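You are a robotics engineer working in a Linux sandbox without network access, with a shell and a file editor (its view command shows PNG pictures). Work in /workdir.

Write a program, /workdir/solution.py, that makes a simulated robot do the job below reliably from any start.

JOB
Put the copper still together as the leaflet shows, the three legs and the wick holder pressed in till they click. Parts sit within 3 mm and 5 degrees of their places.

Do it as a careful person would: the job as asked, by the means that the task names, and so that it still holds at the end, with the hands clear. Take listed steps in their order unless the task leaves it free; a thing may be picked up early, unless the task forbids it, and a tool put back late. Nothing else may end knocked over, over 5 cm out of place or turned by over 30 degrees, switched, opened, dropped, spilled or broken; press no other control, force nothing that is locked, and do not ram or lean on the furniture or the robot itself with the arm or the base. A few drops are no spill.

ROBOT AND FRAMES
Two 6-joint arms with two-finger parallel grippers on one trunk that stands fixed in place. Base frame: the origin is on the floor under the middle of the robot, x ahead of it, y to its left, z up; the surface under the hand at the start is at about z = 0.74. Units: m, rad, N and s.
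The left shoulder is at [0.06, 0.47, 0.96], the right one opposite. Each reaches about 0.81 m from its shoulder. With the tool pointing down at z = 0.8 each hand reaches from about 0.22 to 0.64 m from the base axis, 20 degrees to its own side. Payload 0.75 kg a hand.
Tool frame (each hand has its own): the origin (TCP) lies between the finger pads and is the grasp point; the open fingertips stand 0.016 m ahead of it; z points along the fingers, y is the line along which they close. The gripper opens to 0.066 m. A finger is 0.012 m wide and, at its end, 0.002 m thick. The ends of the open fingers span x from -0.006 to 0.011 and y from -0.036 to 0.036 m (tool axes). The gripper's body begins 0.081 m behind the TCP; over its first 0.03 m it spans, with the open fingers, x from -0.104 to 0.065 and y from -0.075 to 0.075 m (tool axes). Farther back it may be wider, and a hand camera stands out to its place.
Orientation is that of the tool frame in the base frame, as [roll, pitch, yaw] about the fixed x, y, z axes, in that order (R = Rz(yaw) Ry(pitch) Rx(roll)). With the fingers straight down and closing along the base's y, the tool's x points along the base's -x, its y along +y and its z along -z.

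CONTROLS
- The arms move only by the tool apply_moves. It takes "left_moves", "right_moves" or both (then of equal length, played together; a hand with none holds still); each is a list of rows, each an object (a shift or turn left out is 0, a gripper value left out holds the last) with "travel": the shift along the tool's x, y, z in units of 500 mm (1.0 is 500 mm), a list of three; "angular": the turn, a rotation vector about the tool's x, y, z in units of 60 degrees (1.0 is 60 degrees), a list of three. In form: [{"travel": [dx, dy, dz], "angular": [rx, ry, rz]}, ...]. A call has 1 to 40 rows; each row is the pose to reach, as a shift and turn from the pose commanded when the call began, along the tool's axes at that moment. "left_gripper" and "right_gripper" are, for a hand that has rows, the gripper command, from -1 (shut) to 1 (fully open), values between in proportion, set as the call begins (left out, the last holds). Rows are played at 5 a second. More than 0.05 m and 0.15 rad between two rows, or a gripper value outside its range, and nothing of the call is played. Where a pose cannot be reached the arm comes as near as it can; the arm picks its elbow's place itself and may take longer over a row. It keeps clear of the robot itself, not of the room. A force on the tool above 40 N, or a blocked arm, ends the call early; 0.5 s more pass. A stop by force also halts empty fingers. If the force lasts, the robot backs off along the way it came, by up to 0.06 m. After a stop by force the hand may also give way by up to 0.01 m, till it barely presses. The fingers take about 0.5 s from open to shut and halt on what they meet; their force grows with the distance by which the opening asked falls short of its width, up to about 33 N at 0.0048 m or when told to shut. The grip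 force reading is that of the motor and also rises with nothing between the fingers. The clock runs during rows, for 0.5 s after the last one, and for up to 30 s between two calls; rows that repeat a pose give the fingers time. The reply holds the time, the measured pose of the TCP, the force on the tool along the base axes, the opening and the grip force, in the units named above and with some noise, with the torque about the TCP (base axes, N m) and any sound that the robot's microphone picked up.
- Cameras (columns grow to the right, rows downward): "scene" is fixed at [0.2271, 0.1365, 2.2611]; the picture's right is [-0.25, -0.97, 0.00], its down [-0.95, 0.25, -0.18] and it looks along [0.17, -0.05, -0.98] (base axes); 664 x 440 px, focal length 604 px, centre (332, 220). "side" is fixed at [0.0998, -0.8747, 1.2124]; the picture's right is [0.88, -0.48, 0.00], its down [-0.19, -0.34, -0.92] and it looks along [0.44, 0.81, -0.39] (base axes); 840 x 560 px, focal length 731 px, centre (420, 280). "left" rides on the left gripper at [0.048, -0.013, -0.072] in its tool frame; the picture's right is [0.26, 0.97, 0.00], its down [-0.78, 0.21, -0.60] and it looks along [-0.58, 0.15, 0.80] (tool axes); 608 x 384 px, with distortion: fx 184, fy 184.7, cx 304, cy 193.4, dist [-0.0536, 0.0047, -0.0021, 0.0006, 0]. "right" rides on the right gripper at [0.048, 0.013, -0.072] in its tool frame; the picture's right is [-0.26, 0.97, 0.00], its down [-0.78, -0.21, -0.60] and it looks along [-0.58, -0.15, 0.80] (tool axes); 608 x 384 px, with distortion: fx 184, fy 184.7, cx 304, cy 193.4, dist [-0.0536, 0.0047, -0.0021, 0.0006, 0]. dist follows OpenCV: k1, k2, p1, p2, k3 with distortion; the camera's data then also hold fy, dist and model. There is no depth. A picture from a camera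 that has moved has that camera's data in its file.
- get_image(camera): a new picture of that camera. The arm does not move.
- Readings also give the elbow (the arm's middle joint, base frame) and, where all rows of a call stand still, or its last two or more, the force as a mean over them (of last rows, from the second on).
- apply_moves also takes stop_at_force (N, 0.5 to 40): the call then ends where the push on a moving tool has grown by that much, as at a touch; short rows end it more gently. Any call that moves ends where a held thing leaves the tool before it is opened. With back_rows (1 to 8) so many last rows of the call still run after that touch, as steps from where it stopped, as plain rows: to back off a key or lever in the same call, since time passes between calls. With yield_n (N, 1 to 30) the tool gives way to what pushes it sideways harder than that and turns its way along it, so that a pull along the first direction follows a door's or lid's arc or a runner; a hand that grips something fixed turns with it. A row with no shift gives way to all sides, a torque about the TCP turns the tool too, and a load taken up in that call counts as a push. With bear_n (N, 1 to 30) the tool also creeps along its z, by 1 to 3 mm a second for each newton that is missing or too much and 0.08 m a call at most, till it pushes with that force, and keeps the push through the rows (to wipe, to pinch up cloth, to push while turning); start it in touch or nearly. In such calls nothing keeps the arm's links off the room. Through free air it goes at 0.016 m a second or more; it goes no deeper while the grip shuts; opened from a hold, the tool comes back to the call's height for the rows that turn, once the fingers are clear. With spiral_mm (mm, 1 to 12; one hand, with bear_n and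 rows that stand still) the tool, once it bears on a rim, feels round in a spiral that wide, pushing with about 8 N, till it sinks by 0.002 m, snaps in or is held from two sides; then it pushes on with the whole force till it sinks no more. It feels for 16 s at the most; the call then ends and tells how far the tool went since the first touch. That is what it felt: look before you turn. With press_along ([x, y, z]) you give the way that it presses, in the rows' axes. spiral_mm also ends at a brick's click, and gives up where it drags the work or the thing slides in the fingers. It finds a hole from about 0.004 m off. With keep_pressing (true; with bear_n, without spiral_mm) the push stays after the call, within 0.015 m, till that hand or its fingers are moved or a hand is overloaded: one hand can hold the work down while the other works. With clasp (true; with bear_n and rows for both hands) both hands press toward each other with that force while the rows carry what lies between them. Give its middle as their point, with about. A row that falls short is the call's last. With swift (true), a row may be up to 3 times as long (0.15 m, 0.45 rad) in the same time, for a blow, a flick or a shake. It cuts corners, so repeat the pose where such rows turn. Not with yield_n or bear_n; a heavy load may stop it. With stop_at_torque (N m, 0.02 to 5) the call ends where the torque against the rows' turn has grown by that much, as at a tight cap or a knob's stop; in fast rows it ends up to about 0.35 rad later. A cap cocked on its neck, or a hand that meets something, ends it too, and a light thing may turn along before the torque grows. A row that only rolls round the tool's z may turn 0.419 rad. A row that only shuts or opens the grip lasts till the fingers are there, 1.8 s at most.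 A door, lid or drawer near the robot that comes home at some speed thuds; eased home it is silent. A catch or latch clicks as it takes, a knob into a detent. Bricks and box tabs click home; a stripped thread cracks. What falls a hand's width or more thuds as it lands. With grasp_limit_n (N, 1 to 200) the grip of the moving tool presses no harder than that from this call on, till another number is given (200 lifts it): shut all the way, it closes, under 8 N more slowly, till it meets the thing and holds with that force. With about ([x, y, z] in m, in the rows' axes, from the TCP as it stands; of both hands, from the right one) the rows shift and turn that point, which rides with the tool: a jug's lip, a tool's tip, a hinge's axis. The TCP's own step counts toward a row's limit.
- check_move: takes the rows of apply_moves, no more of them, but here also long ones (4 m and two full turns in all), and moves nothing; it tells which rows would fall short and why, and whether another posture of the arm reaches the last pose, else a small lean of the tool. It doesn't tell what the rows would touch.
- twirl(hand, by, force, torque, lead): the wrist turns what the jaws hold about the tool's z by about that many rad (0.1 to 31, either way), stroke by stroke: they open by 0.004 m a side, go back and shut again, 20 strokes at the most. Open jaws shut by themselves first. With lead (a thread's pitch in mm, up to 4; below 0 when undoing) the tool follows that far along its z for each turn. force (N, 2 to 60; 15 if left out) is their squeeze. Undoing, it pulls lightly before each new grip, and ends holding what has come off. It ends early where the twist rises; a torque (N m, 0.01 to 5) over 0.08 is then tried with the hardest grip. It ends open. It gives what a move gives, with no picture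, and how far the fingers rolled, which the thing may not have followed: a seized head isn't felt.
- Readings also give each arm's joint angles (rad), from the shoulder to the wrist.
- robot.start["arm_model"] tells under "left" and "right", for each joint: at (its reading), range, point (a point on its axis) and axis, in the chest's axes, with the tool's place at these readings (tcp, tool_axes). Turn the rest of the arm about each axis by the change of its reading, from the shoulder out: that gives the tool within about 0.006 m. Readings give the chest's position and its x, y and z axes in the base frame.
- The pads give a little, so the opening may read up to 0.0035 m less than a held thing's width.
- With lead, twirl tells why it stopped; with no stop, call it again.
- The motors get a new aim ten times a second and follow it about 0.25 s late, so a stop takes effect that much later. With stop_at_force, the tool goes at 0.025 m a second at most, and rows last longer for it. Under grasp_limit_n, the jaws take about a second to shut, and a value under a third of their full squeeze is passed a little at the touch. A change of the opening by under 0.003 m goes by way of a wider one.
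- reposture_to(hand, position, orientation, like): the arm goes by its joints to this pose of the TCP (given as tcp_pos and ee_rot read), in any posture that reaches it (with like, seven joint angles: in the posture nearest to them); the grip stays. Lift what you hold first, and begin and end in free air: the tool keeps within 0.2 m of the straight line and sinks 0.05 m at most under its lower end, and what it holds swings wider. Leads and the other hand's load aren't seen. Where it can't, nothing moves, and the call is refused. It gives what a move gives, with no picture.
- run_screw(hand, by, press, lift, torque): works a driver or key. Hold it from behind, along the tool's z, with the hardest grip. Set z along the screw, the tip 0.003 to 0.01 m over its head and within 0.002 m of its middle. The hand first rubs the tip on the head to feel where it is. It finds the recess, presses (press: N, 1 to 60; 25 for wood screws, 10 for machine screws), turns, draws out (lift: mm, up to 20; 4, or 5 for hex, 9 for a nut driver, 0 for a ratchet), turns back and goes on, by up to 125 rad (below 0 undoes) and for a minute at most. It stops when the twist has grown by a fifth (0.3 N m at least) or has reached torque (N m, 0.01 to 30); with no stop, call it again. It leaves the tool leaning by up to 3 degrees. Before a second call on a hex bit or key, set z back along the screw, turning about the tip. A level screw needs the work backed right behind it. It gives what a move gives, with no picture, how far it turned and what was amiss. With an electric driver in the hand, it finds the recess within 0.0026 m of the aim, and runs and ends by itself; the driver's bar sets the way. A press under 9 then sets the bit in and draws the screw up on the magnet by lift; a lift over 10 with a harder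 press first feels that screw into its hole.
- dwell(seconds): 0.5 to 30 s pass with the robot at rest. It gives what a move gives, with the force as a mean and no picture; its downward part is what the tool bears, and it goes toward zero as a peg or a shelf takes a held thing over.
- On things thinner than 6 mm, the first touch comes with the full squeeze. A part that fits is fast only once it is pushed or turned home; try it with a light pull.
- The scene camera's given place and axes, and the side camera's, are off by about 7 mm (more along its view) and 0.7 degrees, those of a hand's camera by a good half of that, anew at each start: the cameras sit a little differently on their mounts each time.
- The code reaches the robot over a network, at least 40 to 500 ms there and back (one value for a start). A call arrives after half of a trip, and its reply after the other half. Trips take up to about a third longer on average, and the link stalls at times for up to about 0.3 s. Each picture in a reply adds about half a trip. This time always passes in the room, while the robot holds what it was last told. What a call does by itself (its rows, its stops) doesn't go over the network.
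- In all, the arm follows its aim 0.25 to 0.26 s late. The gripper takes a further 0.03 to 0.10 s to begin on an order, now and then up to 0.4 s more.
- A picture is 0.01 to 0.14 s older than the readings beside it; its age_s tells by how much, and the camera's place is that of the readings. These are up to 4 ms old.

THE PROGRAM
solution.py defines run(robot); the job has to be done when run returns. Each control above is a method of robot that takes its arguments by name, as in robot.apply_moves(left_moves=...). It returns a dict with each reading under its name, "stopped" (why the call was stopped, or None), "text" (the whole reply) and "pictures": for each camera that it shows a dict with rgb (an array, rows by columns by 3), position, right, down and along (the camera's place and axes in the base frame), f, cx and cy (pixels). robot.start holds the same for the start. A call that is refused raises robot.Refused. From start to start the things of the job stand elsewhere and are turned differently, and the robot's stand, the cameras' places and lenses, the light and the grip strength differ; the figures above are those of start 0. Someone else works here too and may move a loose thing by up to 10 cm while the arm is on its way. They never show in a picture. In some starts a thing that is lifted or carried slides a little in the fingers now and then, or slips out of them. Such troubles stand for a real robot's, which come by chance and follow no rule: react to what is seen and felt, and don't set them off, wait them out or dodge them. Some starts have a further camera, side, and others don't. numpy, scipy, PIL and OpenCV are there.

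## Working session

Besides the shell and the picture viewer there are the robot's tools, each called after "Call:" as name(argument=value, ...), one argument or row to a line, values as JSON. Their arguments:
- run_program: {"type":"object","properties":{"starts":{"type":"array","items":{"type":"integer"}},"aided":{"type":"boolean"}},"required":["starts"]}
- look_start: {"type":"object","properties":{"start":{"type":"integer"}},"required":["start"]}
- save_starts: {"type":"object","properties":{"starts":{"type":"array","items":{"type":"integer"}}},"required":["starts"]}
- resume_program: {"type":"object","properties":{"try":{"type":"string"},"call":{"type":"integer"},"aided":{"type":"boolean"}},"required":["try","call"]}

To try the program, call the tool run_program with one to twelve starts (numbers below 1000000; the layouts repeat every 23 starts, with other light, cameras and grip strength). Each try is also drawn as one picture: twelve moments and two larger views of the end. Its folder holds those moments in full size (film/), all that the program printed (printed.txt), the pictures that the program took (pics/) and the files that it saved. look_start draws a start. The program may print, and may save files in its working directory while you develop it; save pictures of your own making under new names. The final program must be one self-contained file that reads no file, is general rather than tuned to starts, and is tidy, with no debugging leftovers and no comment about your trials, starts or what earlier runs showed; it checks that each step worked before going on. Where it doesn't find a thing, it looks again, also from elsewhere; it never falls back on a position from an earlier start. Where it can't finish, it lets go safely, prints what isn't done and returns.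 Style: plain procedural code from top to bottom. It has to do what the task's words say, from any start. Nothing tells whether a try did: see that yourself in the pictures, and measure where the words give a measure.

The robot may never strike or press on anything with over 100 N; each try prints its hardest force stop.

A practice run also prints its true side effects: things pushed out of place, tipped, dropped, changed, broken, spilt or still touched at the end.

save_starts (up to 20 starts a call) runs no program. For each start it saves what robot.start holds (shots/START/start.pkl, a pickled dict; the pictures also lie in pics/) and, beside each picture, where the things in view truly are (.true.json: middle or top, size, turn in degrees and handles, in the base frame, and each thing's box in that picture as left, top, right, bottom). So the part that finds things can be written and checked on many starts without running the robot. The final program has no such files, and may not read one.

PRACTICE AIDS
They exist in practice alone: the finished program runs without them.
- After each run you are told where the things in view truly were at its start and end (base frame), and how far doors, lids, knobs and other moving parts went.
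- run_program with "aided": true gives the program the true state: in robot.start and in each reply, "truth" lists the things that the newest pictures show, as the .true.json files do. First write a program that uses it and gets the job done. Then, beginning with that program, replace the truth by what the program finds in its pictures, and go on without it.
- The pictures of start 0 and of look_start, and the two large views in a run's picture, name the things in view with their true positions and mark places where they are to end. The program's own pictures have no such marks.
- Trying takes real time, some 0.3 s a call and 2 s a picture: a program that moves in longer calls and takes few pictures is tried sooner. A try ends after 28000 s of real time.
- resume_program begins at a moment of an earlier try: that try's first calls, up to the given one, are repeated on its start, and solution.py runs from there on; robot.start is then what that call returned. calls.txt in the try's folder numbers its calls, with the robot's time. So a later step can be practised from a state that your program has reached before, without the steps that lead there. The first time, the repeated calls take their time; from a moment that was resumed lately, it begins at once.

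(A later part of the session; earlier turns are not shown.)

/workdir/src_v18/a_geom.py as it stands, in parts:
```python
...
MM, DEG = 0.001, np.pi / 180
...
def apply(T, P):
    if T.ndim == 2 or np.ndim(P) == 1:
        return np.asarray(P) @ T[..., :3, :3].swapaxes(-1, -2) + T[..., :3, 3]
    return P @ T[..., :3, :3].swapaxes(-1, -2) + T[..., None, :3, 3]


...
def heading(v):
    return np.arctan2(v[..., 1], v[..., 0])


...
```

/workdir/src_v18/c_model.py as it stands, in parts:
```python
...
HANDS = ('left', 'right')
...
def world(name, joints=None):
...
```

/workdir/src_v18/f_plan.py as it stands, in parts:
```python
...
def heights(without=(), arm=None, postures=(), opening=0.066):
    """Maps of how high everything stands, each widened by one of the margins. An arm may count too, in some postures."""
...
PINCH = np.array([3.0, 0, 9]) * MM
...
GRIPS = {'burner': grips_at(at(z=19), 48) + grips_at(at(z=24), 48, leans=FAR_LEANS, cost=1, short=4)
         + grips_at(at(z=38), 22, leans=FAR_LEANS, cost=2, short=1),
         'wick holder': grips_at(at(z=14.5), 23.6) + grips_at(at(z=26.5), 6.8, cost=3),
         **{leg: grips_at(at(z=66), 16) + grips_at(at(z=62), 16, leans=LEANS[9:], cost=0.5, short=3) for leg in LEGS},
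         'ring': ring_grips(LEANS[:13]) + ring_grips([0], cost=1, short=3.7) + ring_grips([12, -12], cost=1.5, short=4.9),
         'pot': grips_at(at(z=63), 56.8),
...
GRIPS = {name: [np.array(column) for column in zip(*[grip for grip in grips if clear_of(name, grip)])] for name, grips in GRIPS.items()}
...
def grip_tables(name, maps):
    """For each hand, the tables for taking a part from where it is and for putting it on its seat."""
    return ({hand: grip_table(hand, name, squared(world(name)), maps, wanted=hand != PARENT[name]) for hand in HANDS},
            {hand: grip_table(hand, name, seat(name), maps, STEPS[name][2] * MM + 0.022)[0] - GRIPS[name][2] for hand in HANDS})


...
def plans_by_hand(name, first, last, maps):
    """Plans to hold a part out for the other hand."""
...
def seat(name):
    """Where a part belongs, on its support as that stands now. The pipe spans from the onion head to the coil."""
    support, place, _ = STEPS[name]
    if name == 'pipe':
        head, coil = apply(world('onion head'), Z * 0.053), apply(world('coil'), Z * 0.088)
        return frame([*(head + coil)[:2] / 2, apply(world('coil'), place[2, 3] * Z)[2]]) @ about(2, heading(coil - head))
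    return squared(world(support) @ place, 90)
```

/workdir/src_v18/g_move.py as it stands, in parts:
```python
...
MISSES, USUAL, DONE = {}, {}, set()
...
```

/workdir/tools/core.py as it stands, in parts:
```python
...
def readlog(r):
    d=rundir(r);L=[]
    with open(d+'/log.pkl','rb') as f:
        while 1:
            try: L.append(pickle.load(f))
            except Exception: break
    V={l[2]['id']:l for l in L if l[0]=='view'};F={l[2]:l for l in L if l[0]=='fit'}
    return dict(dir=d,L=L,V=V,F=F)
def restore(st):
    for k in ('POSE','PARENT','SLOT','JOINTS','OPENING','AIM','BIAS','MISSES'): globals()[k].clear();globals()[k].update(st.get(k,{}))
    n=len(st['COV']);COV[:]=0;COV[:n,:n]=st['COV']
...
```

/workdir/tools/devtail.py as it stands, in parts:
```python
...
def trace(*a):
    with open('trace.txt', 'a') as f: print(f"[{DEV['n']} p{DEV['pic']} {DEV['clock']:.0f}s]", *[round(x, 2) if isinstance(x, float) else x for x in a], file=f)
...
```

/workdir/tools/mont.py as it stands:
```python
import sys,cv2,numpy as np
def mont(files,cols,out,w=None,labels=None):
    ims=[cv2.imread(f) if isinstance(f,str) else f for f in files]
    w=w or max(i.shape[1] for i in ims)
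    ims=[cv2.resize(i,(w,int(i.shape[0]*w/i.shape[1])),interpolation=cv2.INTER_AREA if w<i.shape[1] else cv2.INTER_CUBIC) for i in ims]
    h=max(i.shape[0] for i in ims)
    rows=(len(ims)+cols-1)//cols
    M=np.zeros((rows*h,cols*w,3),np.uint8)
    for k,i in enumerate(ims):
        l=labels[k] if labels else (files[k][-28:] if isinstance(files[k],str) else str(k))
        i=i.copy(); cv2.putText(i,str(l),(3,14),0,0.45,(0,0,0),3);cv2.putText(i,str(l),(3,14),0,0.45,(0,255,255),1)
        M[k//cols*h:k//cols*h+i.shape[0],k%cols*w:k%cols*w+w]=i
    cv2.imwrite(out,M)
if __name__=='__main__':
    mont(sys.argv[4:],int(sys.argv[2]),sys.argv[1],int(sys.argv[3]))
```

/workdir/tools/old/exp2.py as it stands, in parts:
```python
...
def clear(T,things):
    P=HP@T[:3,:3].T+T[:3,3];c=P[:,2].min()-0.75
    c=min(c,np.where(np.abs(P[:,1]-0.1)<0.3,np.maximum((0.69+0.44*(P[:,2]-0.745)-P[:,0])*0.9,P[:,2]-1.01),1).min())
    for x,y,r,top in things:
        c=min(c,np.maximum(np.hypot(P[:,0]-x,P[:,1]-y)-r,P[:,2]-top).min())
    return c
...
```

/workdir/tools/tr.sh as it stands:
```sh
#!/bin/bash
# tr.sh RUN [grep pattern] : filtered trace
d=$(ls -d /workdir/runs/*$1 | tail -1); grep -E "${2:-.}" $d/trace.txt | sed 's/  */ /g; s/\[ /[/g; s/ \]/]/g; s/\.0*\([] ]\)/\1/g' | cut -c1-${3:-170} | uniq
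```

```bash
cd /workdir; echo == 2; tools/tr.sh 018_start2 "." 190 | sed -n '/STEP bracket/,$p' | grep -v "no room" | head -50
```

```text
== 2
[428 p187 840s] STEP bracket
[428 p187 840s] plan bracket right -11.97 False
[432 p188 859s] pick bracket 0.67 [27.6 1.3 40.3 -7 -1.7 5.3]
[434 p189 862s] pick bracket 0.64 [13.1 0.7 19.6 0 0.7 -1.6]
[436 p190 864s] pick bracket 0.59 [-0.1 1.2 0.7 -0.4 0.5 -0.1]
[438 p190 867s] shut 5.9 31.9
[440 p191 869s] lifted 5.9 0.57 [-0 -0.5 -0.2 -16.9 -9.4 14.2]
[444 p193 882s] check 0.67 0.65 0.65 [-0.7 1.3 51.5 -40.2 0.8 -35.5]
[447 p195 886s] check 0.67 0.69 0.69 [-1.1 -0.8 36.9 -9 1 -7.7]
[450 p197 888s] check 0.68 0.68 0.68 [-0.9 -0.8 37.3 1.5 -3.5 4.4]
[451 p197 891s] down [-1.3 -0.3 31.5 4.3 2.8 5.5] [-3 24.8 2.2 -3.9 2.6 9.5] [1.7, 1.1, 1.5]
[452 p197 892s] down [-0.4 0.9 29.5 8.9 5 5.3] [0 28.1 6.4 -9.7 0.4 13.2] [-1.0, -1.2, 4.8]
[454 p199 892s] check 0.68 0.67 0.67 [-0.7 0.6 29.9 21 32 7.3]
[455 p199 894s] push 5 [-3.0, -3.4, 1.7] [-1.1 26.1 12.9 1.8 5.9 -3.1]
[457 p201 894s] wider bracket 0.27 0.65 36.2
[457 p201 894s] check 0.65 0.64 0.64 [-0.4 0.1 22.3 122.6 104.3 4.3]
[459 p203 894s] check 0.66 0.64 0.64 [-0.4 0.2 22 124.2 105 5.1]
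[460 p203 901s] down [0.1 1.1 16.3 4.6 -4.5 4.5] [2.5 14 9.2 -0.4 1 3.4] [-10.8, -11.1, -1.7]
[461 p203 902s] down [-0.2 1.6 14.6 16 3.9 0.7] [-0.2 -11 5.1 5.4 -0.2 3.8] [3.7, 3.1, -0.6]
[463 p205 902s] check 0.64 0.64 0.64 [-0.3 0.3 14.6 40.8 -2.2 4.9]
[464 p205 905s] push 5 [-5.4, -6.5, 7] [-0.4 27.7 25.8 1.5 2.7 -4]
[466 p207 905s] check 0.63 0.66 0.66 [-0.6 0.4 12.6 57.9 37.6 2.7]
[468 p209 905s] check 0.64 0.66 0.66 [-0.7 0.3 12.7 59.8 41.1 1.7]
[468 p209 905s] down [-1.7 0.5 12.7 59.8 41.1 1.7] [-0.3 25.5 30.2 1.2 -1.1 -2.9] None
[470 p211 905s] check 0.64 0.66 0.66 [-0.7 0.3 12.5 59.5 41.2 1.6]
[471 p211 910s] push 5 [-8.3, -8.4, 5.5] [-0.2 33.3 21.8 -0.1 4 -4.3]
[473 p213 910s] check 0.65 0.65 0.65 [-0.7 0.3 12.2 59.6 41.5 2.2]
[475 p215 910s] check 0.65 0.67 0.67 [-0.7 0.3 12 59.2 40.9 2.2]
[475 p215 910s] down [-0 -0.5 12 59.2 40.9 2.2] [-0.1 34.7 18.8 0.8 5.9 -5.3] None
[477 p217 910s] check 0.64 0.67 0.67 [-0.7 0.3 11.9 58.6 41 1.7]
[478 p217 915s] push 5 [-11.5, -9.8, 6.9] [-0.1 31.6 25.6 0.9 0.3 -5.8]
[480 p219 915s] check 0.64 0.66 0.66 [-0.7 0.4 11.5 55.7 40.7 1.8]
[482 p221 915s] check 0.64 0.66 0.66 [-0.7 0.4 11.2 57 41.7 0.5]
[482 p221 915s] down [-0.7 1.4 11.2 57 41.7 0.5] [-0.2 22.6 43.4 0.1 -8.9 -5.2] None
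[484 p223 915s] check 0.64 0.67 0.67 [-0.6 0.4 10.6 63.7 48.8 4.4]
[485 p223 920s] push 5 [-6.5, -5.9, 6.2] [0.4 40.1 6.2 -0.2 15.6 -3]
[487 p225 920s] check 0.64 0.66 0.66 [-0.6 0.3 10.4 58.6 42.5 5.7]
[489 p227 920s] check 0.64 0.66 0.66 [-0.6 0.3 10.3 55.8 40.8 4.8]
[489 p227 920s] down [-1.3 -0.5 10.3 55.8 40.8 4.8] [-0.4 36.3 17.4 0.8 5.9 -4.3] None
[491 p229 920s] check 0.64 0.66 0.66 [-0.6 0.3 10.2 54.1 39.6 4.6]
[492 p229 924s] push 5 [1.7, 1.9, 8.7] [-0.8 38.3 12.2 3.3 10 -9.7]
[494 p231 924s] check 0.64 0.66 0.66 [-0.7 0.3 9.8 51.8 38.1 2.6]
[496 p233 924s] check 0.64 0.66 0.66 [-0.7 0.3 9.7 50.9 37.2 1.6]
[497 p233 928s] STEP bracket
[497 p233 928s] plan bracket left -inf False
[497 p233 928s] STEP bracket
[497 p233 928s] plan bracket left -inf False
[497 p233 928s] STEP bracket
[497 p233 928s] plan bracket left -inf False
[497 p233 928s] STEP bracket
```

```bash
cd /workdir/tools; export OPENBLAS_NUM_THREADS=1; cat >> core.py <<'E'
def atstep(r,name,k=0):
    R=readlog(r);l=[l for l in R['L'] if l[0]=='step' and l[2]==name][k];restore(l[3]);DONE.clear();DONE.update(l[3].get('DONE',()));return R,l
E
cat > /tmp/a.py <<'E'
import sys;sys.path[:0]=['/workdir/tools']
from core import *
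atstep('018_start14','pipe');name='pipe';maps=heights([name]);first,last=grip_tables(name,maps)
P,W,C=GRIPS[name]
def d(k): return f"{k}:x{apply(P[k],PINCH)[0]*1000:.0f} z{P[k][:3,2].round(2)} cam{P[k][:3,0].round(1)}"
print(len(P),seat(name),world(name))
for h in HANDS:
    for w,t in (('first',first[h][0]),('last',last[h])):
        ks=np.argsort(-t)[:np.isfinite(t).sum()];print(h,w,len(ks))
        for k in ks[:10]: print('    ',round(t[k],1),d(k))
t0=time.time()
for m,p in sorted(plans_by_hand(name,first,last,maps),key=lambda c:-c[0])[:5]: print(m,p['hand'],heading(p['halfway'][:3,0])/DEG)
print(time.time()-t0)
E
python3 /tmp/a.py
```

```text
892 [[-0.41 -0.91  0.    0.52]
 [ 0.91 -0.41  0.    0.  ]
 [ 0.    0.    1.    0.94]
 [ 0.    0.    0.    1.  ]] [[-0.01  1.   -0.02  0.59]
 [-1.   -0.01  0.   -0.31]
 [ 0.    0.02  1.    0.75]
 [ 0.    0.    0.    1.  ]]
left first 0
left last 87
     -1.1 99:x-8 z[-0.47 -0.47 -0.75] cam[ 0.9 -0.2 -0.4]
     -1.3 117:x-8 z[-0.76 -0.   -0.65] cam[ 0.6 -0.  -0.8]
     -1.3 107:x-8 z[-0.76 -0.2  -0.62] cam[ 0.7 -0.2 -0.7]
     -1.5 127:x-8 z[-0.76  0.2  -0.62] cam[ 0.7  0.2 -0.7]
     -1.7 89:x-8 z[-0.45 -0.66 -0.6 ] cam[ 0.9 -0.2 -0.4]
     -1.7 538:x22 z[-0.49 -0.24 -0.84] cam[ 0.9 -0.1 -0.5]
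     -1.8 97:x-8 z[-0.74 -0.38 -0.55] cam[ 0.7 -0.3 -0.7]
     -2.0 756:x-7 z[-0.47 -0.47 -0.75] cam[ 0.9 -0.2 -0.4]
     -2.0 529:x22 z[-0.47 -0.47 -0.75] cam[ 0.9 -0.2 -0.4]
     -2.2 764:x-6 z[-0.76 -0.2  -0.62] cam[ 0.7 -0.2 -0.7]
right first 179
     -0.6 560:x22 z[ 0.19  0.24 -0.95] cam[ 1.  -0.1  0.2]
     -0.7 788:x-8 z[-0.16  0.26 -0.95] cam[ 1.   0.  -0.2]
     -0.7 131:x-8 z[-0.16  0.26 -0.95] cam[ 1.   0.  -0.2]
     -0.7 551:x22 z[ 0.18 -0.   -0.98] cam[1.  0.  0.2]
     -0.7 778:x-7 z[-0.17 -0.   -0.99] cam[ 1.  -0.  -0.2]
     -0.7 121:x-8 z[-0.17 -0.   -0.99] cam[ 1.  -0.  -0.2]
     -0.7 568:x22 z[ 0.2   0.47 -0.86] cam[ 1.  -0.2  0.1]
     -0.7 798:x-8 z[-0.14  0.5  -0.85] cam[ 1.   0.  -0.2]
     -0.7 561:x22 z[ 0.51  0.2  -0.84] cam[ 0.9 -0.2  0.5]
     -0.7 141:x-8 z[-0.14  0.5  -0.85] cam[ 1.   0.  -0.2]
right last 114
     -1.5 210:x-8 z[-0.12 -0.71 -0.7 ] cam[-1.  -0.   0.2]
     -1.5 212:x-8 z[ 0.23 -0.66 -0.71] cam[-1.  -0.2 -0.1]
     -1.7 105:x-8 z[ 0.52 -0.38 -0.76] cam[0.8 0.3 0.4]
     -1.7 95:x-8 z[ 0.54 -0.54 -0.64] cam[0.8 0.5 0.3]
     -1.8 93:x-8 z[ 0.23 -0.66 -0.71] cam[1.  0.2 0.1]
     -1.8 223:x-8 z[ 0.52 -0.38 -0.76] cam[-0.8 -0.3 -0.4]
     -1.9 221:x-8 z[ 0.2  -0.47 -0.86] cam[-1.  -0.2 -0.1]
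     -2.0 103:x-8 z[ 0.2  -0.47 -0.86] cam[1.  0.2 0.1]
     -2.1 200:x-8 z[-0.08 -0.87 -0.49] cam[-1.  -0.   0.2]
     -2.2 85:x-8 z[ 0.57 -0.66 -0.48] cam[0.8 0.6 0.2]
-inf right -1.4448363194166424e-16
-inf right 2.2051123951307227e-17
-inf right -2.9179219843144983e-16
-inf right -3.8548043816825844e-16
-inf right -6.902070978324435e-16
4.821728706359863
```

```bash
cd /workdir; cat > tools/placed.py <<'E'
import sys,glob,re,numpy as np,collections
D=collections.defaultdict(list)
for f in sorted(glob.glob(f'/workdir/runs/{sys.argv[1]}*/trace.txt')):
    for l in open(f):
        m=re.match(r'.*PLACED ([a-z ]+) ([-\d.inf]+) ([-\d.inf]+) ([-\d.inf]+) \[(.*)\] \[(.*)\]',l)
        if m: D[m[1]].append([float(m[2]),float(m[3]),float(m[4]),*map(float,m[5].split()),*map(float,m[6].split())])
np.set_printoptions(precision=1,suppress=True,linewidth=200)
for k,v in D.items(): v=np.array(v);print(f'{k:12} n{len(v)} beside {v[:,0]} height {v[:,1]} lean max {v[:,2].max():.1f} base xy sd {v[:,3:5].std(0)} mean {v[:,3:6].mean(0)}')
E
python3 tools/placed.py 018; grep -h "push" runs/018_*/trace.txt | awk '{print $5}' | sort | uniq -c; for s in 1 5 9 12 14 19 2 16; do grep -E "STEP|push|snap" runs/018_start$s/trace.txt | awk '/STEP/{printf " %s:",$5} /push/{printf "%s,",$5} /snap/{printf "*"}' | cut -c1-110; echo; done
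```

```text
burner       n8 beside [0.6 0.8 0.5 0.7 0.2 0.6 0.6 0.6] height [-0.4 -0.3 -0.4 -0.3  0.4  0.2 -0.3  0.1] lean max 0.8 base xy sd [0.5 0.3] mean [-65.1  -3.8  16.7]
wick holder  n8 beside [0.2 0.4 0.1 0.3 0.4 0.3 0.1 0.5] height [1.1 0.7 0.6 0.3 0.1 0.3 0.1 0.8] lean max 1.5 base xy sd [0.4 0.4] mean [-65.1  -4.1  47. ]
first leg    n7 beside [0.3 0.3 0.1 0.2 0.4 0.4 0.2] height [ 0.1 -0.1  0.1  0.2 -0.4 -0.4  0.5] lean max 0.3 base xy sd [0.2 0.2] mean [-65.   40.1  11. ]
second leg   n8 beside [0.8 0.2 0.4 0.9 0.5 0.6 0.6 0.6] height [ 0.5 -0.5 -0.6 -0.1 -0.5 -1.  -0.7  1.2] lean max 0.5 base xy sd [0.3 0.3] mean [-103.6  -25.9   10.8]
third leg    n8 beside [0.3 0.1 0.2 0.5 0.3 0.4 0.4 0.8] height [ 0.2 -0.1 -0.4  0.9 -0.2 -0.8 -0.7  0.2] lean max 0.3 base xy sd [0.3 0.3] mean [-27.1 -26.   10.9]
ring         n7 beside [0.8 0.6 0.9 0.7 0.6 1.1 0.8] height [ 0.  -0.4 -0.5  0.2 -0.4 -0.4  0.4] lean max 0.4 base xy sd [0.5 0.2] mean [-64.8  -3.8  89. ]
pot          n7 beside [0.6 0.5 1.2 1.7 0.9 0.6 1.3] height [ 0.1 -0.  -0.6 -0.5 -0.2 -0.6 -0.8] lean max 1.0 base xy sd [0.4 1. ] mean [-64.5  -4.   85.8]
grid         n7 beside [1.  0.7 0.8 0.3 1.2 0.1 1. ] height [-1.2 -0.1  0.1  0.   0.4 -0.1  0. ] lean max 1.5 base xy sd [0.6 1.2] mean [-64.6  -3.7 140.5]
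column       n7 beside [0.4 0.6 0.2 0.3 0.4 0.4 0.4] height [ 0.1 -0.1  0.   0.3  1.  -0.   0.4] lean max 1.6 base xy sd [0.2 1.4] mean [-64.4  -4.  146.6]
onion head   n7 beside [0.5 0.6 0.9 0.3 0.3 1.2 0.5] height [ 0.4  0.4  0.2 -0.2 -0.1  0.5  0.5] lean max 0.6 base xy sd [0.7 1.5] mean [-64.1  -3.7 182.4]
bottle       n7 beside [0.9 0.5 0.9 1.7 1.2 1.1 1.6] height [-0.  -0.1 -0.5  0.3 -0.2 -0.2  1.5] lean max 2.5 base xy sd [0.6 0.8] mean [79.5 -3.6 17.1]
funnel       n7 beside [2.1 1.9 0.9 1.6 0.3 0.3 3. ] height [-0.1  0.1 -0.3  0.   0.4 -0.1 -0.2] lean max 3.0 base xy sd [0.9 0.7] mean [79.8 -2.8 63.5]
bracket      n6 beside [0.2 0.2 0.2 0.3 0.2 0.2] height [0.8 0.6 0.4 0.4 0.6 1. ] lean max 0.8 base xy sd [0.2 0.1] mean [ 80.   -3.9 140.6]
cooling pot  n6 beside [0.4 1.4 1.3 0.1 0.4 0.5] height [ 0.1 -0.   0.2 -0.   0.1  0.3] lean max 1.1 base xy sd [0.5 0.8] mean [ 80.   -3.1 104.4]
coil         n6 beside [2.  1.4 0.5 3.4 0.7 0.9] height [-0.  -0.3 -0.5 -0.7  0.  -0.5] lean max 1.8 base xy sd [1.3 1.3] mean [ 79.8  -3.  118.3]
pipe         n4 beside [1.2 0.6 0.9 1.2] height [0.7 0.8 1.4 1. ] lean max 1.6 base xy sd [0.4 0.9] mean [  7.6  -3.1 197.2]
thermometer  n3 beside [0.4 1.7 0.2] height [-0.1 -0.3  0.6] lean max 1.8 base xy sd [1.  1.6] mean [-64.9  -3.2 254.1]
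     11 10
      3 14
      2 18
     37 5
     23 6
 burner: wick: wick:*6, first:6,*10, second:6,*10, third:* ring: pot: grid: column: onion: bottle:5, funnel: b

 burner: wick:*6, first:*6, second:6,10,14,18, second:*6, third:6,10,14,18, third:*6, ring: pot: grid: column:

 burner: wick:6,*10, first:*6, second:6,*10, third:* ring: pot: grid: grid: column: onion:5, bottle: funnel: b

 burner: wick: wick: wick:6,*10, first:* second:* third:*6, ring: pot: grid: column: onion: bottle:5, funnel: 

 burner: wick: wick: wick:6,10,*14, first:*6, second: second:* third:*6, ring: pot: grid: column:5, onion: bot

 burner: wick:*6, first:6,*10, second:* third:* ring: pot:5, grid: column: onion: bottle: funnel: bracket:5,5,

 burner: wick:6,*10, first:*6, second:* third:*6, ring: pot: grid: column: onion: bottle: funnel: bracket:5,5,

 burner: burner: wick:6,*10, first:
```

```bash
cd /workdir; tools/tr.sh 018_start5 "." 150 | sed -n '/STEP second/,/STEP third/p' | head -34; echo; tools/tr.sh 018_start14 "." 150 | sed -n '/STEP second/,/STEP third/p' | head -12;  echo; tools/tr.sh 018_start9 "." 150 | sed -n '/STEP grid/,/STEP column/p' | head -12
```

```text
[134 p60 306s] STEP second leg
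[134 p60 306s] plan second leg left -1.42 False
[137 p61 313s] pick second leg 0.65 [-9 -1.5 50.4 -0.5 5.1 -2.5]
[139 p62 316s] pick second leg 0.69 [-5 0 23.8 -1.1 6.4 0.2]
[141 p63 318s] pick second leg 0.71 [-0.5 0.1 -0.5 0.4 3.2 9.1]
[143 p63 321s] shut 14.5 26.9
[145 p64 323s] wider second leg 0.55 0.55 -0.29
[145 p64 323s] lifted 14.5 0.55 [-0.1 0.2 -0.4 -1 3.8 -0.2]
[149 p66 335s] check 0.5 0.65 0.65 [-0.8 0.8 29.8 6 4.9 0]
[152 p68 338s] check 0.51 0.66 0.66 [-0.3 0.4 19.8 5.8 4.5 0]
[153 p68 341s] down [0.1 -0 12.7 2.1 1.4 0] [3.4 20.9 8 -5.2 -5.6 4.6] [1.0, 0.1, 1.6]
[154 p68 342s] down [-0.4 0.3 5.6 1.3 3.3 0] [2.3 20.1 9.1 -4.6 -8 2.6] [2.0, -2.0, 2.3]
[155 p68 343s] down [-0.1 0.3 0.4 1.7 1.4 0] [1.2 23.9 8.7 -4.4 -9.3 1.9] [0.6, -0.8, 5.3]
[157 p70 343s] check 0.53 0.64 0.64 [-0.1 0.5 0.3 5.6 5.5 0]
[158 p70 346s] push 6 [11.2, -7.1, 14.6] [-0.6 38.5 -3 0.3 10.9 2.7]
[160 p72 346s] check 0.52 0.65 0.65 [-0.3 0.5 -1.6 -1.1 4.5 -0]
[161 p72 348s] push 10 [6.8, -4.3, 15] [0.5 44.8 13.9 0.8 -5.6 -0.6]
[163 p74 348s] check 0.52 0.65 0.65 [-0.2 0.4 -1.2 -0.2 2.9 -0]
[164 p74 351s] push 14 [5.8, -5.2, 15.9] [-0.4 52.1 11.2 4 0.8 -5.8]
[166 p76 351s] check 0.46 0.66 0.66 [-0.9 -0.4 -3.6 -17.6 18.2 0]
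[167 p76 354s] push 18 [6.5, -4.5, 15.6] [1.6 52.7 13.7 1.1 2.7 1.1]
[169 p78 354s] wider second leg 0.33 0.59 14.97
[169 p78 354s] check 0.59 0.64 0.64 [-0.3 0.4 -0.5 0.8 -1 -0]
[174 p80 361s] check 0.58 0.65 0.65 [-0.2 0.5 -1 2.9 2.2 -0]
[174 p80 361s] PLACED second leg 0.59 -0.97 0.21 [-103.6 -25.7 10] [-103.6 -25.7 10]
[174 p80 361s] STEP second leg
[174 p80 361s] plan second leg left -1.11 False
[177 p81 367s] pick second leg 0.65 [-0.3 -0.3 51.1 1.1 3.3 -5.6]
[179 p82 370s] pick second leg 0.63 [-1.5 0.5 23.1 -1.7 -5.8 3.5]
[181 p83 372s] pick second leg 0.65 [0.9 -0.1 2 1 1.3 2.3]
[183 p84 373s] pick second leg 0.67 [-0.1 0.6 -0.7 -2.1 1 -4.4]
[185 p84 376s] shut 14.9 26.9
[186 p84 379s] REPLY ['heard: pop']
[187 p85 379s] wider second leg 0.55 0.55 -0.76

[195 p87 477s] STEP second leg
[195 p87 477s] plan second leg left -8.77 [0 0 100 29.4 12.5 74]
[198 p88 500s] pick second leg 0.62 [-8.4 0.2 50.9 -7.5 12.1 -4.1]
[200 p89 503s] pick second leg 0.65 [-5 1.1 23.7 1.8 3.9 6.8]
[202 p90 505s] pick second leg 0.63 [0 -0.2 0.4 4.7 -0.5 2.4]
[204 p90 507s] shut 14.5 27.2
[206 p91 510s] wider second leg 0.51 0.49 -0.46
[206 p91 510s] lifted 14.5 0.51 [-0.1 0 -0.6 31.7 -7.5 5.6]
[209 p92 521s] down [0 0.9 17.6 0.2 1 -0] [0.7 20 -8.2 -2.1 2.5 3.6] [-1.3, 3.7, 2.2]
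[210 p92 523s] down [0.4 0.2 9.2 1.3 0.9 0] [-3 15.5 3.6 0.9 -2.5 -4.4] [-1.1, 1.0, 1.7]
[211 p92 524s] down [1.2 -1.2 2.3 -4 0.4 0] [-4.2 17.9 8.8 2.5 -2.4 -4.2] [1.0, -1.8, 6.8]
[212 p92 525s] down [1.7 -1.7 2.1 -4 -6.9 0] [-1.3 26 10 -2.3 -8.8 1.3] [1.3, -0.2, 12]

[285 p138 546s] STEP grid
[285 p138 546s] plan grid left -3.16 False
[288 p139 554s] wider grid 0.06 0.08 1.83
[288 p139 554s] pick grid 0.06 [17.3 2.3 45.4 -2.1 -1.1 2.1]
[288 p139 554s] review grid 2
[290 p140 557s] wider grid 0.07 0.09 1.26
[292 p141 562s] wider grid 0.09 0.14 2.78
[295 p142 578s] examine grid 13.22 [670.5 338.3 741.6] 1
[301 p145 594s] recognise grid 44 0.64
[301 p145 594s] STEP grid
[301 p145 594s] plan grid left -3.2 False
[304 p146 599s] pick grid 0.61 [27.4 -1.2 44.3 3.6 2.6 -5.2]
```

```bash
cd /workdir; for s in 1 9 12 14 19 2 5; do tools/tr.sh 018_start$s "STEP|push|snap|check|down|pop" 150 | sed -n '/STEP wick/,/STEP ring/p' | awk '/STEP/{printf "\n%s:",$5} /push/{printf " P%s(%s)",$5,$8} /snap/{printf " *"} /pop/{printf " POP"} /check/{if ($10<4) printf " %s",$10} /down/{if ($7<4) printf " d%s(%s)",$7,$NF}' | tr -d ']' | grep '[0-9]' | cut -c1-130 | tr '\n' '|'; echo; done; cat runs/018_start5/calls.txt | sed -n 153,160p
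```

```text
wick: d0.8(3.3) d1.4(4)|wick: 3.9 * P6(9.3) 0.5 1.1|first: P6(2.9) * P10(6.3) 0.1 0.1|second: P6(1.4) * P10(10.4) 0.3 0.5|third: d3.5(2.7) d0.6(4.3) * d-0.4(7.7) -0.2 0.3|
wick: P6(8.7) 3.2 * P10(10.7) 0.6 0.8|first: * P6(6.1) 0.5 0.4|second: P6(2.2) 1.3 * P10(12.7) 0.3 1.2|third: * d-0.1(3.5) -0 0.2|
wick: d-9.5(3.4) d-4(2) d-0.3(6.9) d-0.2(8.9)|wick: d-0.7(2.3) d-0.9(2.5) d-0.8(1.8) d-0.6(8.3) d-0.8(10.2)|wick: P6(10) 3.8 * P10(13.5) 0.4 0.7|first: d3.4(1.8) * d-0.3(4.5) -0.1 -0.1|second: d3(3.4) * d-0.2(4.5) -0.5 -0.5|third: * P6(6.8) -0.4 -0.1|
wick: d1.9(4.7) d0.9(7.8)|wick: P6(7) P10(11.2) 3.4 * P14(13.4) 0.4 0.6|first: * P6(5.9) -0.4 0.1|second: d2.3(6.8) d2.1(12)|second: d2.6(-0.2) * d-0.8(4.5) -0.7 -0.6|third: * P6(4.3) -0.6 -0.4|
wick: 3.7 * P6(10.3) 0.5 0.1|first: P6(4.4) 0.8 * P10(13.6) 0.2 0.2|second: * d0.5(8.5) 0.3 -0.1|third: d2.1(2.9) * d1.1(5.9) 0.4 0.9|
wick: P6(8.4) 3.4 * P10(12.4) 0.4 0.3|first: d0.8(2) d0.5(2.1) 0.7 * P6(10.5) -0.2 -0.4|second: d3.3(2.7) * d0.1(5.6) -0.1 -0.5|third: d0.8(4.7) d0.7(2.3) 0.8 * P6(11.2) -0.3 -0.2|
wick: d2.1(8.5) d1.9(5.1) 2.1 * P6(7.6) 0 0.1|first: d2.4(2.4) d0.1(4.1) 0.2 * P6(13.9) -0.7 -0.4|second: d0.4(5.3) 0.3 P6(14.6) -1.6 P10(15) -1.2 P14(15.9) -3.6 P18(15.6) -0.5 -1|second: POP d0.5(4) d0.7(2.4) 0.4 * P6(13.1) -0.7 -0.7|third: d3.1(1.5) d0.3(6.1) 0.1 P6(12.6) -0.9 P10(13.8) -1.4 P14(14.1) -0.6 P18(14.8) -0.5 -0.8|third: POP d1.6(2.7) d0.3(4.4) 0.3 * P6(11.8) -0.7 -0.7|
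153 340.7 s apply_moves
154 342.1 s apply_moves
155 343.4 s apply_moves
156 343.6 s get_image
157 343.9 s get_image
158 345.9 s apply_moves
159 346.2 s get_image
160 346.5 s get_image
```

```bash
cd /workdir; grep -h "REPLY" runs/01[4-8]*/trace.txt | sed 's/^\[[^]]*\] //' | cut -c1-110 | sed 's/[0-9.]\+/N/g' | sort | uniq -c | sort -rn | head -20; python3 - <<'E'
import sys;sys.path[:0]=['/workdir/tools']
from core import *
R=readlog('018_start5')
for l in R['L']:
    if l[0]=='call' and l[1] in(155,158): print(l[4]['text']); print(l[4].keys())
E
```

```text
     37 REPLY ['heard: snap']
     25 REPLY None ['stops so far: N, the hardest at N N']
     10 REPLY None ['heard: snap']
      3 REPLY ['left hand out of reach, approached as far as the arm can: row N (row N: joint N at its end (N is at th
      3 REPLY ['heard: thud, thud']
      2 REPLY stopped in row N (left hand): the held thing left the tool; the commanded pose is now the measured one [
      2 REPLY stopped in row N (left hand): the force on the tool passed its limit at N N (the readings are from afte
      2 REPLY ['heard: pop']
      2 REPLY ["left hand out of reach, approached as far as the arm can: row N (row N: the arm can't take that pose
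      1 REPLY ['stopped in row N (right hand): the held thing left the tool; the commanded pose is now the measured on
      1 REPLY ['stopped in row N (right hand): the force on the tool passed its limit at N N (the readings are from a
      1 REPLY None ['left hand out of reach, approached as far as the arm can: row N (row N: the arm would meet the 
      1 REPLY None ['heard: thud', 'stops so far: N, the hardest at N N']
clock: 343.4
left_tcp_pos: [0.5086, 0.1943, 0.8261]
left_ee_rot: [-3.094, -0.157, 2.642]
left_wrist_force: [0.6, -0.8, 5.3]
left_wrist_torque: [0.24, 0.23, 0.0]
left_opening: 0.0145
left_grip_force: 26.8
left_joint angles: [0.531, 0.88, 0.0, 0.97, 0.052, 1.449, 0.024]
left_elbow: [0.2915, 0.333, 1.1053]
right_tcp_pos: [0.4176, 0.0208, 0.914]
right_ee_rot: [3.136, 0.717, -2.105]
right_wrist_force: [4.1, 5.6, -1.6]
right_wrist_torque: [-0.1, 0.11, 0.02]
right_opening: 0.0661
right_grip_force: 0.0
right_joint angles: [0.913, 0.532, 0.0, 1.463, 0.201, 0.442, -0.276]
right_elbow: [0.184, -0.3102, 1.1871]
left joints allow a turn about the tool's z of: [2.967, -2.967]
chest position: [-0.0001, -0.0, 0.9599]
chest axes: [[1.0, 0.0, 0.0001], [0.0, 1.0, 0.0], [-0.0001, 0.0, 1.0]]
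dict_keys(['stopped', 'text', 'clock', 'left_tcp_pos', 'left_ee_rot', 'left_wrist_force', 'left_wrist_torque', 'left_opening', 'left_grip_force', 'left_joint angles', 'left_elbow', 'right_tcp_pos', 'right_ee_rot', 'right_wrist_force', 'right_wrist_torque', 'right_opening', 'right_grip_force', 'right_joint angles', 'right_elbow', "left joints allow a turn about the tool's z of", 'chest position', 'chest axes', 'truth'])
clock: 345.9
left_tcp_pos: [0.5084, 0.1949, 0.8234]
left_ee_rot: [-3.095, -0.153, 2.644]
left_wrist_force: [11.2, -7.1, 14.6]
left_mean force: [9.84, -5.5, 14.09]
left_wrist_torque: [0.18, 0.23, -0.05]
left_opening: 0.0145
left_grip_force: 27.0
left_joint angles: [0.531, 0.878, 0.0, 0.981, 0.052, 1.436, 0.024]
left_elbow: [0.2925, 0.3336, 1.1069]
right_tcp_pos: [0.4174, 0.0208, 0.9145]
right_ee_rot: [3.136, 0.717, -2.105]
right_wrist_force: [5.3, 4.4, -3.0]
right_mean force: [4.44, 4.83, -1.85]
right_wrist_torque: [-0.07, 0.1, 0.02]
right_opening: 0.0661
right_grip_force: 0.2
right_joint angles: [0.913, 0.531, 0.0, 1.464, 0.201, 0.442, -0.276]
right_elbow: [0.184, -0.3102, 1.1871]
left joints allow a turn about the tool's z of: [2.967, -2.967]
chest position: [-0.0002, -0.0001, 0.9599]
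chest axes: [[1.0, 0.0, 0.0002], [0.0, 1.0, 0.0001], [-0.0002, -0.0001, 1.0]]
dict_keys(['stopped', 'text', 'clock', 'left_tcp_pos', 'left_ee_rot', 'left_wrist_force', 'left_mean force', 'left_wrist_torque', 'left_opening', 'left_grip_force', 'left_joint angles', 'left_elbow', 'right_tcp_pos', 'right_ee_rot', 'right_wrist_force', 'right_mean force', 'right_wrist_torque', 'right_opening', 'right_grip_force', 'right_joint angles', 'right_elbow', "left joints allow a turn about the tool's z of", 'chest position', 'chest axes', 'truth'])
```

```bash
cd /workdir; export OPENBLAS_NUM_THREADS=1; grep "out of reach" runs/018*/trace.txt | cut -c1-420; cat > /tmp/a.py <<'E'
import sys;sys.path[:0]=['/workdir/tools']
from core import *
for s in sys.argv[1:]:
  R=readlog(s)
  bad=[l[1] for l in R['L'] if l[0]=='call' and 'out of reach' in l[4]['text']]
  for l in R['L']:
    if l[0]=='follow' and any(0<=l[1]-b<=1 for b in bad): print(s,l[1],l[2],'q0',l[3],'goal',l[5][-1],'got',l[6],'max',l[5].max(0),'min',l[5].min(0))
E
python3 /tmp/a.py 018_start{1,16,2}
```

```text
runs/018_start1/trace.txt:[700 p320 1260s] REPLY ["left hand out of reach, approached as far as the arm can: row 40 (row 40: the arm can't take that pose from this posture; short by 0.015 m and 0.052 rad)"]
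runs/018_start14/trace.txt:[93 p42 281s] REPLY ['left hand out of reach, approached as far as the arm can: row 1 (row 1: joint 2 at its end (1 is at the shoulder); short by 0.004 m and 0.0 rad)']
runs/018_start14/trace.txt:[95 p43 283s] REPLY ['left hand out of reach, approached as far as the arm can: row 4 (row 4: joint 2 at its end (1 is at the shoulder); short by 0.009 m and 0.017 rad)']
runs/018_start14/trace.txt:[97 p44 285s] REPLY ['left hand out of reach, approached as far as the arm can: row 4 (row 4: joint 2 at its end (1 is at the shoulder); short by 0.007 m and 0.017 rad)']
runs/018_start14/trace.txt:[310 p134 705s] REPLY ["left hand out of reach, approached as far as the arm can: row 27 (row 27: the arm can't take that pose from this posture; short by 0.005 m and 0.0 rad)"]
018_start1 701 left q0 [-0.1   1.03  0.65 -0.2   0.92 -0.64] goal [-0.5  -0.6   2.05  0.    1.4   0.  ] got [-0.52 -0.67  2.04  0.02  1.41 -0.02] max [-0.11  1.    2.05  0.    1.5   0.  ] min [-0.5  -1.58  0.66 -0.19  0.93 -0.64]
```

```bash
cd /workdir; export OPENBLAS_NUM_THREADS=1; cat > /tmp/a.py <<'E'
import sys;sys.path[:0]=['/workdir/tools']
from core import *
R=readlog('018_start14')
np.set_printoptions(precision=3)
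for l in R['L']:
    if l[0]=='follow' and 88<=l[1]<=101: print(l[1],l[2],'q0',l[3][1].round(3),'aim0',(l[3]+l[4])[1].round(3),'goal',l[5][-1],'got',l[6])
    if l[0]=='call' and l[1] in (309,310,311): print(l[1],l[4]['left_joint angles'],len(l[3].get('left_moves',[])))
    if l[0]=='follow' and 309<=l[1]<=312: print(l[1],l[2],l[5][[0,-1]],l[5].min(0),l[5].max(0))
E
python3 /tmp/a.py;  tools/tr.sh 018_start14 "." 150 | sed -n '/^\[8[0-9] /,/^\[10[0-9] /p' | tail -12
```

```text
89 left q0 1.025 aim0 1.018 goal [ 0.012  1.098  0.759 -0.754  1.519 -1.264] got [ 0.012  1.084  0.795 -0.768  1.506 -1.252]
91 left q0 1.089 aim0 1.108 goal [ 0.018  1.242  0.586 -0.786  1.598 -1.32 ] got [ 0.017  1.225  0.627 -0.79   1.578 -1.306]
93 left q0 1.229 aim0 1.249 goal [ 0.022  1.294  0.571 -0.796  1.58  -1.29 ] got [ 0.017  1.231  0.614 -0.791  1.583 -1.311]
95 left q0 1.233 aim0 1.28 goal [ 0.023  1.301  0.56  -0.802  1.587 -1.294] got [ 0.018  1.229  0.634 -0.792  1.573 -1.296]
97 left q0 1.231 aim0 1.281 goal [ 0.024  1.301  0.562 -0.807  1.587 -1.291] got [ 0.021  1.237  0.636 -0.796  1.576 -1.283]
101 left q0 1.233 aim0 1.286 goal [ 0.021  1.151  0.653 -0.802  1.616 -1.345] got [ 0.021  1.12   0.695 -0.799  1.602 -1.345]
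309 [0.873, 1.105, 0.0, 0.459, 0.037, 0.904, -0.112] 0
310 [0.127, -0.661, 0.0, 1.18, 0.443, 1.524, -0.239] 40
311 [0.602, -0.03, 0.0, 0.675, 0.007, 1.974, -0.012] 9
311 left [[-0.865  1.066  0.472 -0.04   0.92   0.113]
 [-0.5   -0.6    2.05   0.     1.4    0.   ]] [-0.865 -1.584  0.472 -0.04   0.92   0.   ] [-0.5    1.066  2.05   0.     1.557  0.113]
312 right [[ 0.247  0.882  0.751  0.792  1.519 -0.779]
 [ 1.086  0.612  1.408 -0.042  0.689  0.051]] [ 0.247  0.612  0.751 -0.042  0.689 -0.779] [1.086 0.882 1.408 0.792 1.519 0.051]
[87 p40 236s] plan wick holder left -14.04 False
[90 p41 277s] pick wick holder 0.54 [-37.9 -1.9 33.5 -44.3 35.8 -34.7]
[92 p42 279s] wider wick holder 0.45 0.5 0.95
[92 p42 279s] pick wick holder 0.45 [-18.8 -0.7 13.8 -3.1 8.3 3.5]
[93 p42 281s] REPLY ['left hand out of reach, approached as far as the arm can: row 1 (row 1: joint 2 at its end (1 is at the shoulder); short by 0.00
[94 p43 281s] pick wick holder 0.45 [-18.7 -0.3 13.9 -5 15.3 0.6]
[95 p43 283s] REPLY ['left hand out of reach, approached as far as the arm can: row 4 (row 4: joint 2 at its end (1 is at the shoulder); short by 0.00
[96 p44 283s] pick wick holder 0.43 [-15.4 -1.7 10.7 -2.8 20.1 -0.1]
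[97 p44 285s] REPLY ['left hand out of reach, approached as far as the arm can: row 4 (row 4: joint 2 at its end (1 is at the shoulder); short by 0.00
[98 p45 285s] pick wick holder 0.41 [-12.1 -3.9 8.3 1.5 13.4 -2.6]
[99 p45 286s] shut 0.1 19.3
[101 p45 290s] STEP wick holder
```

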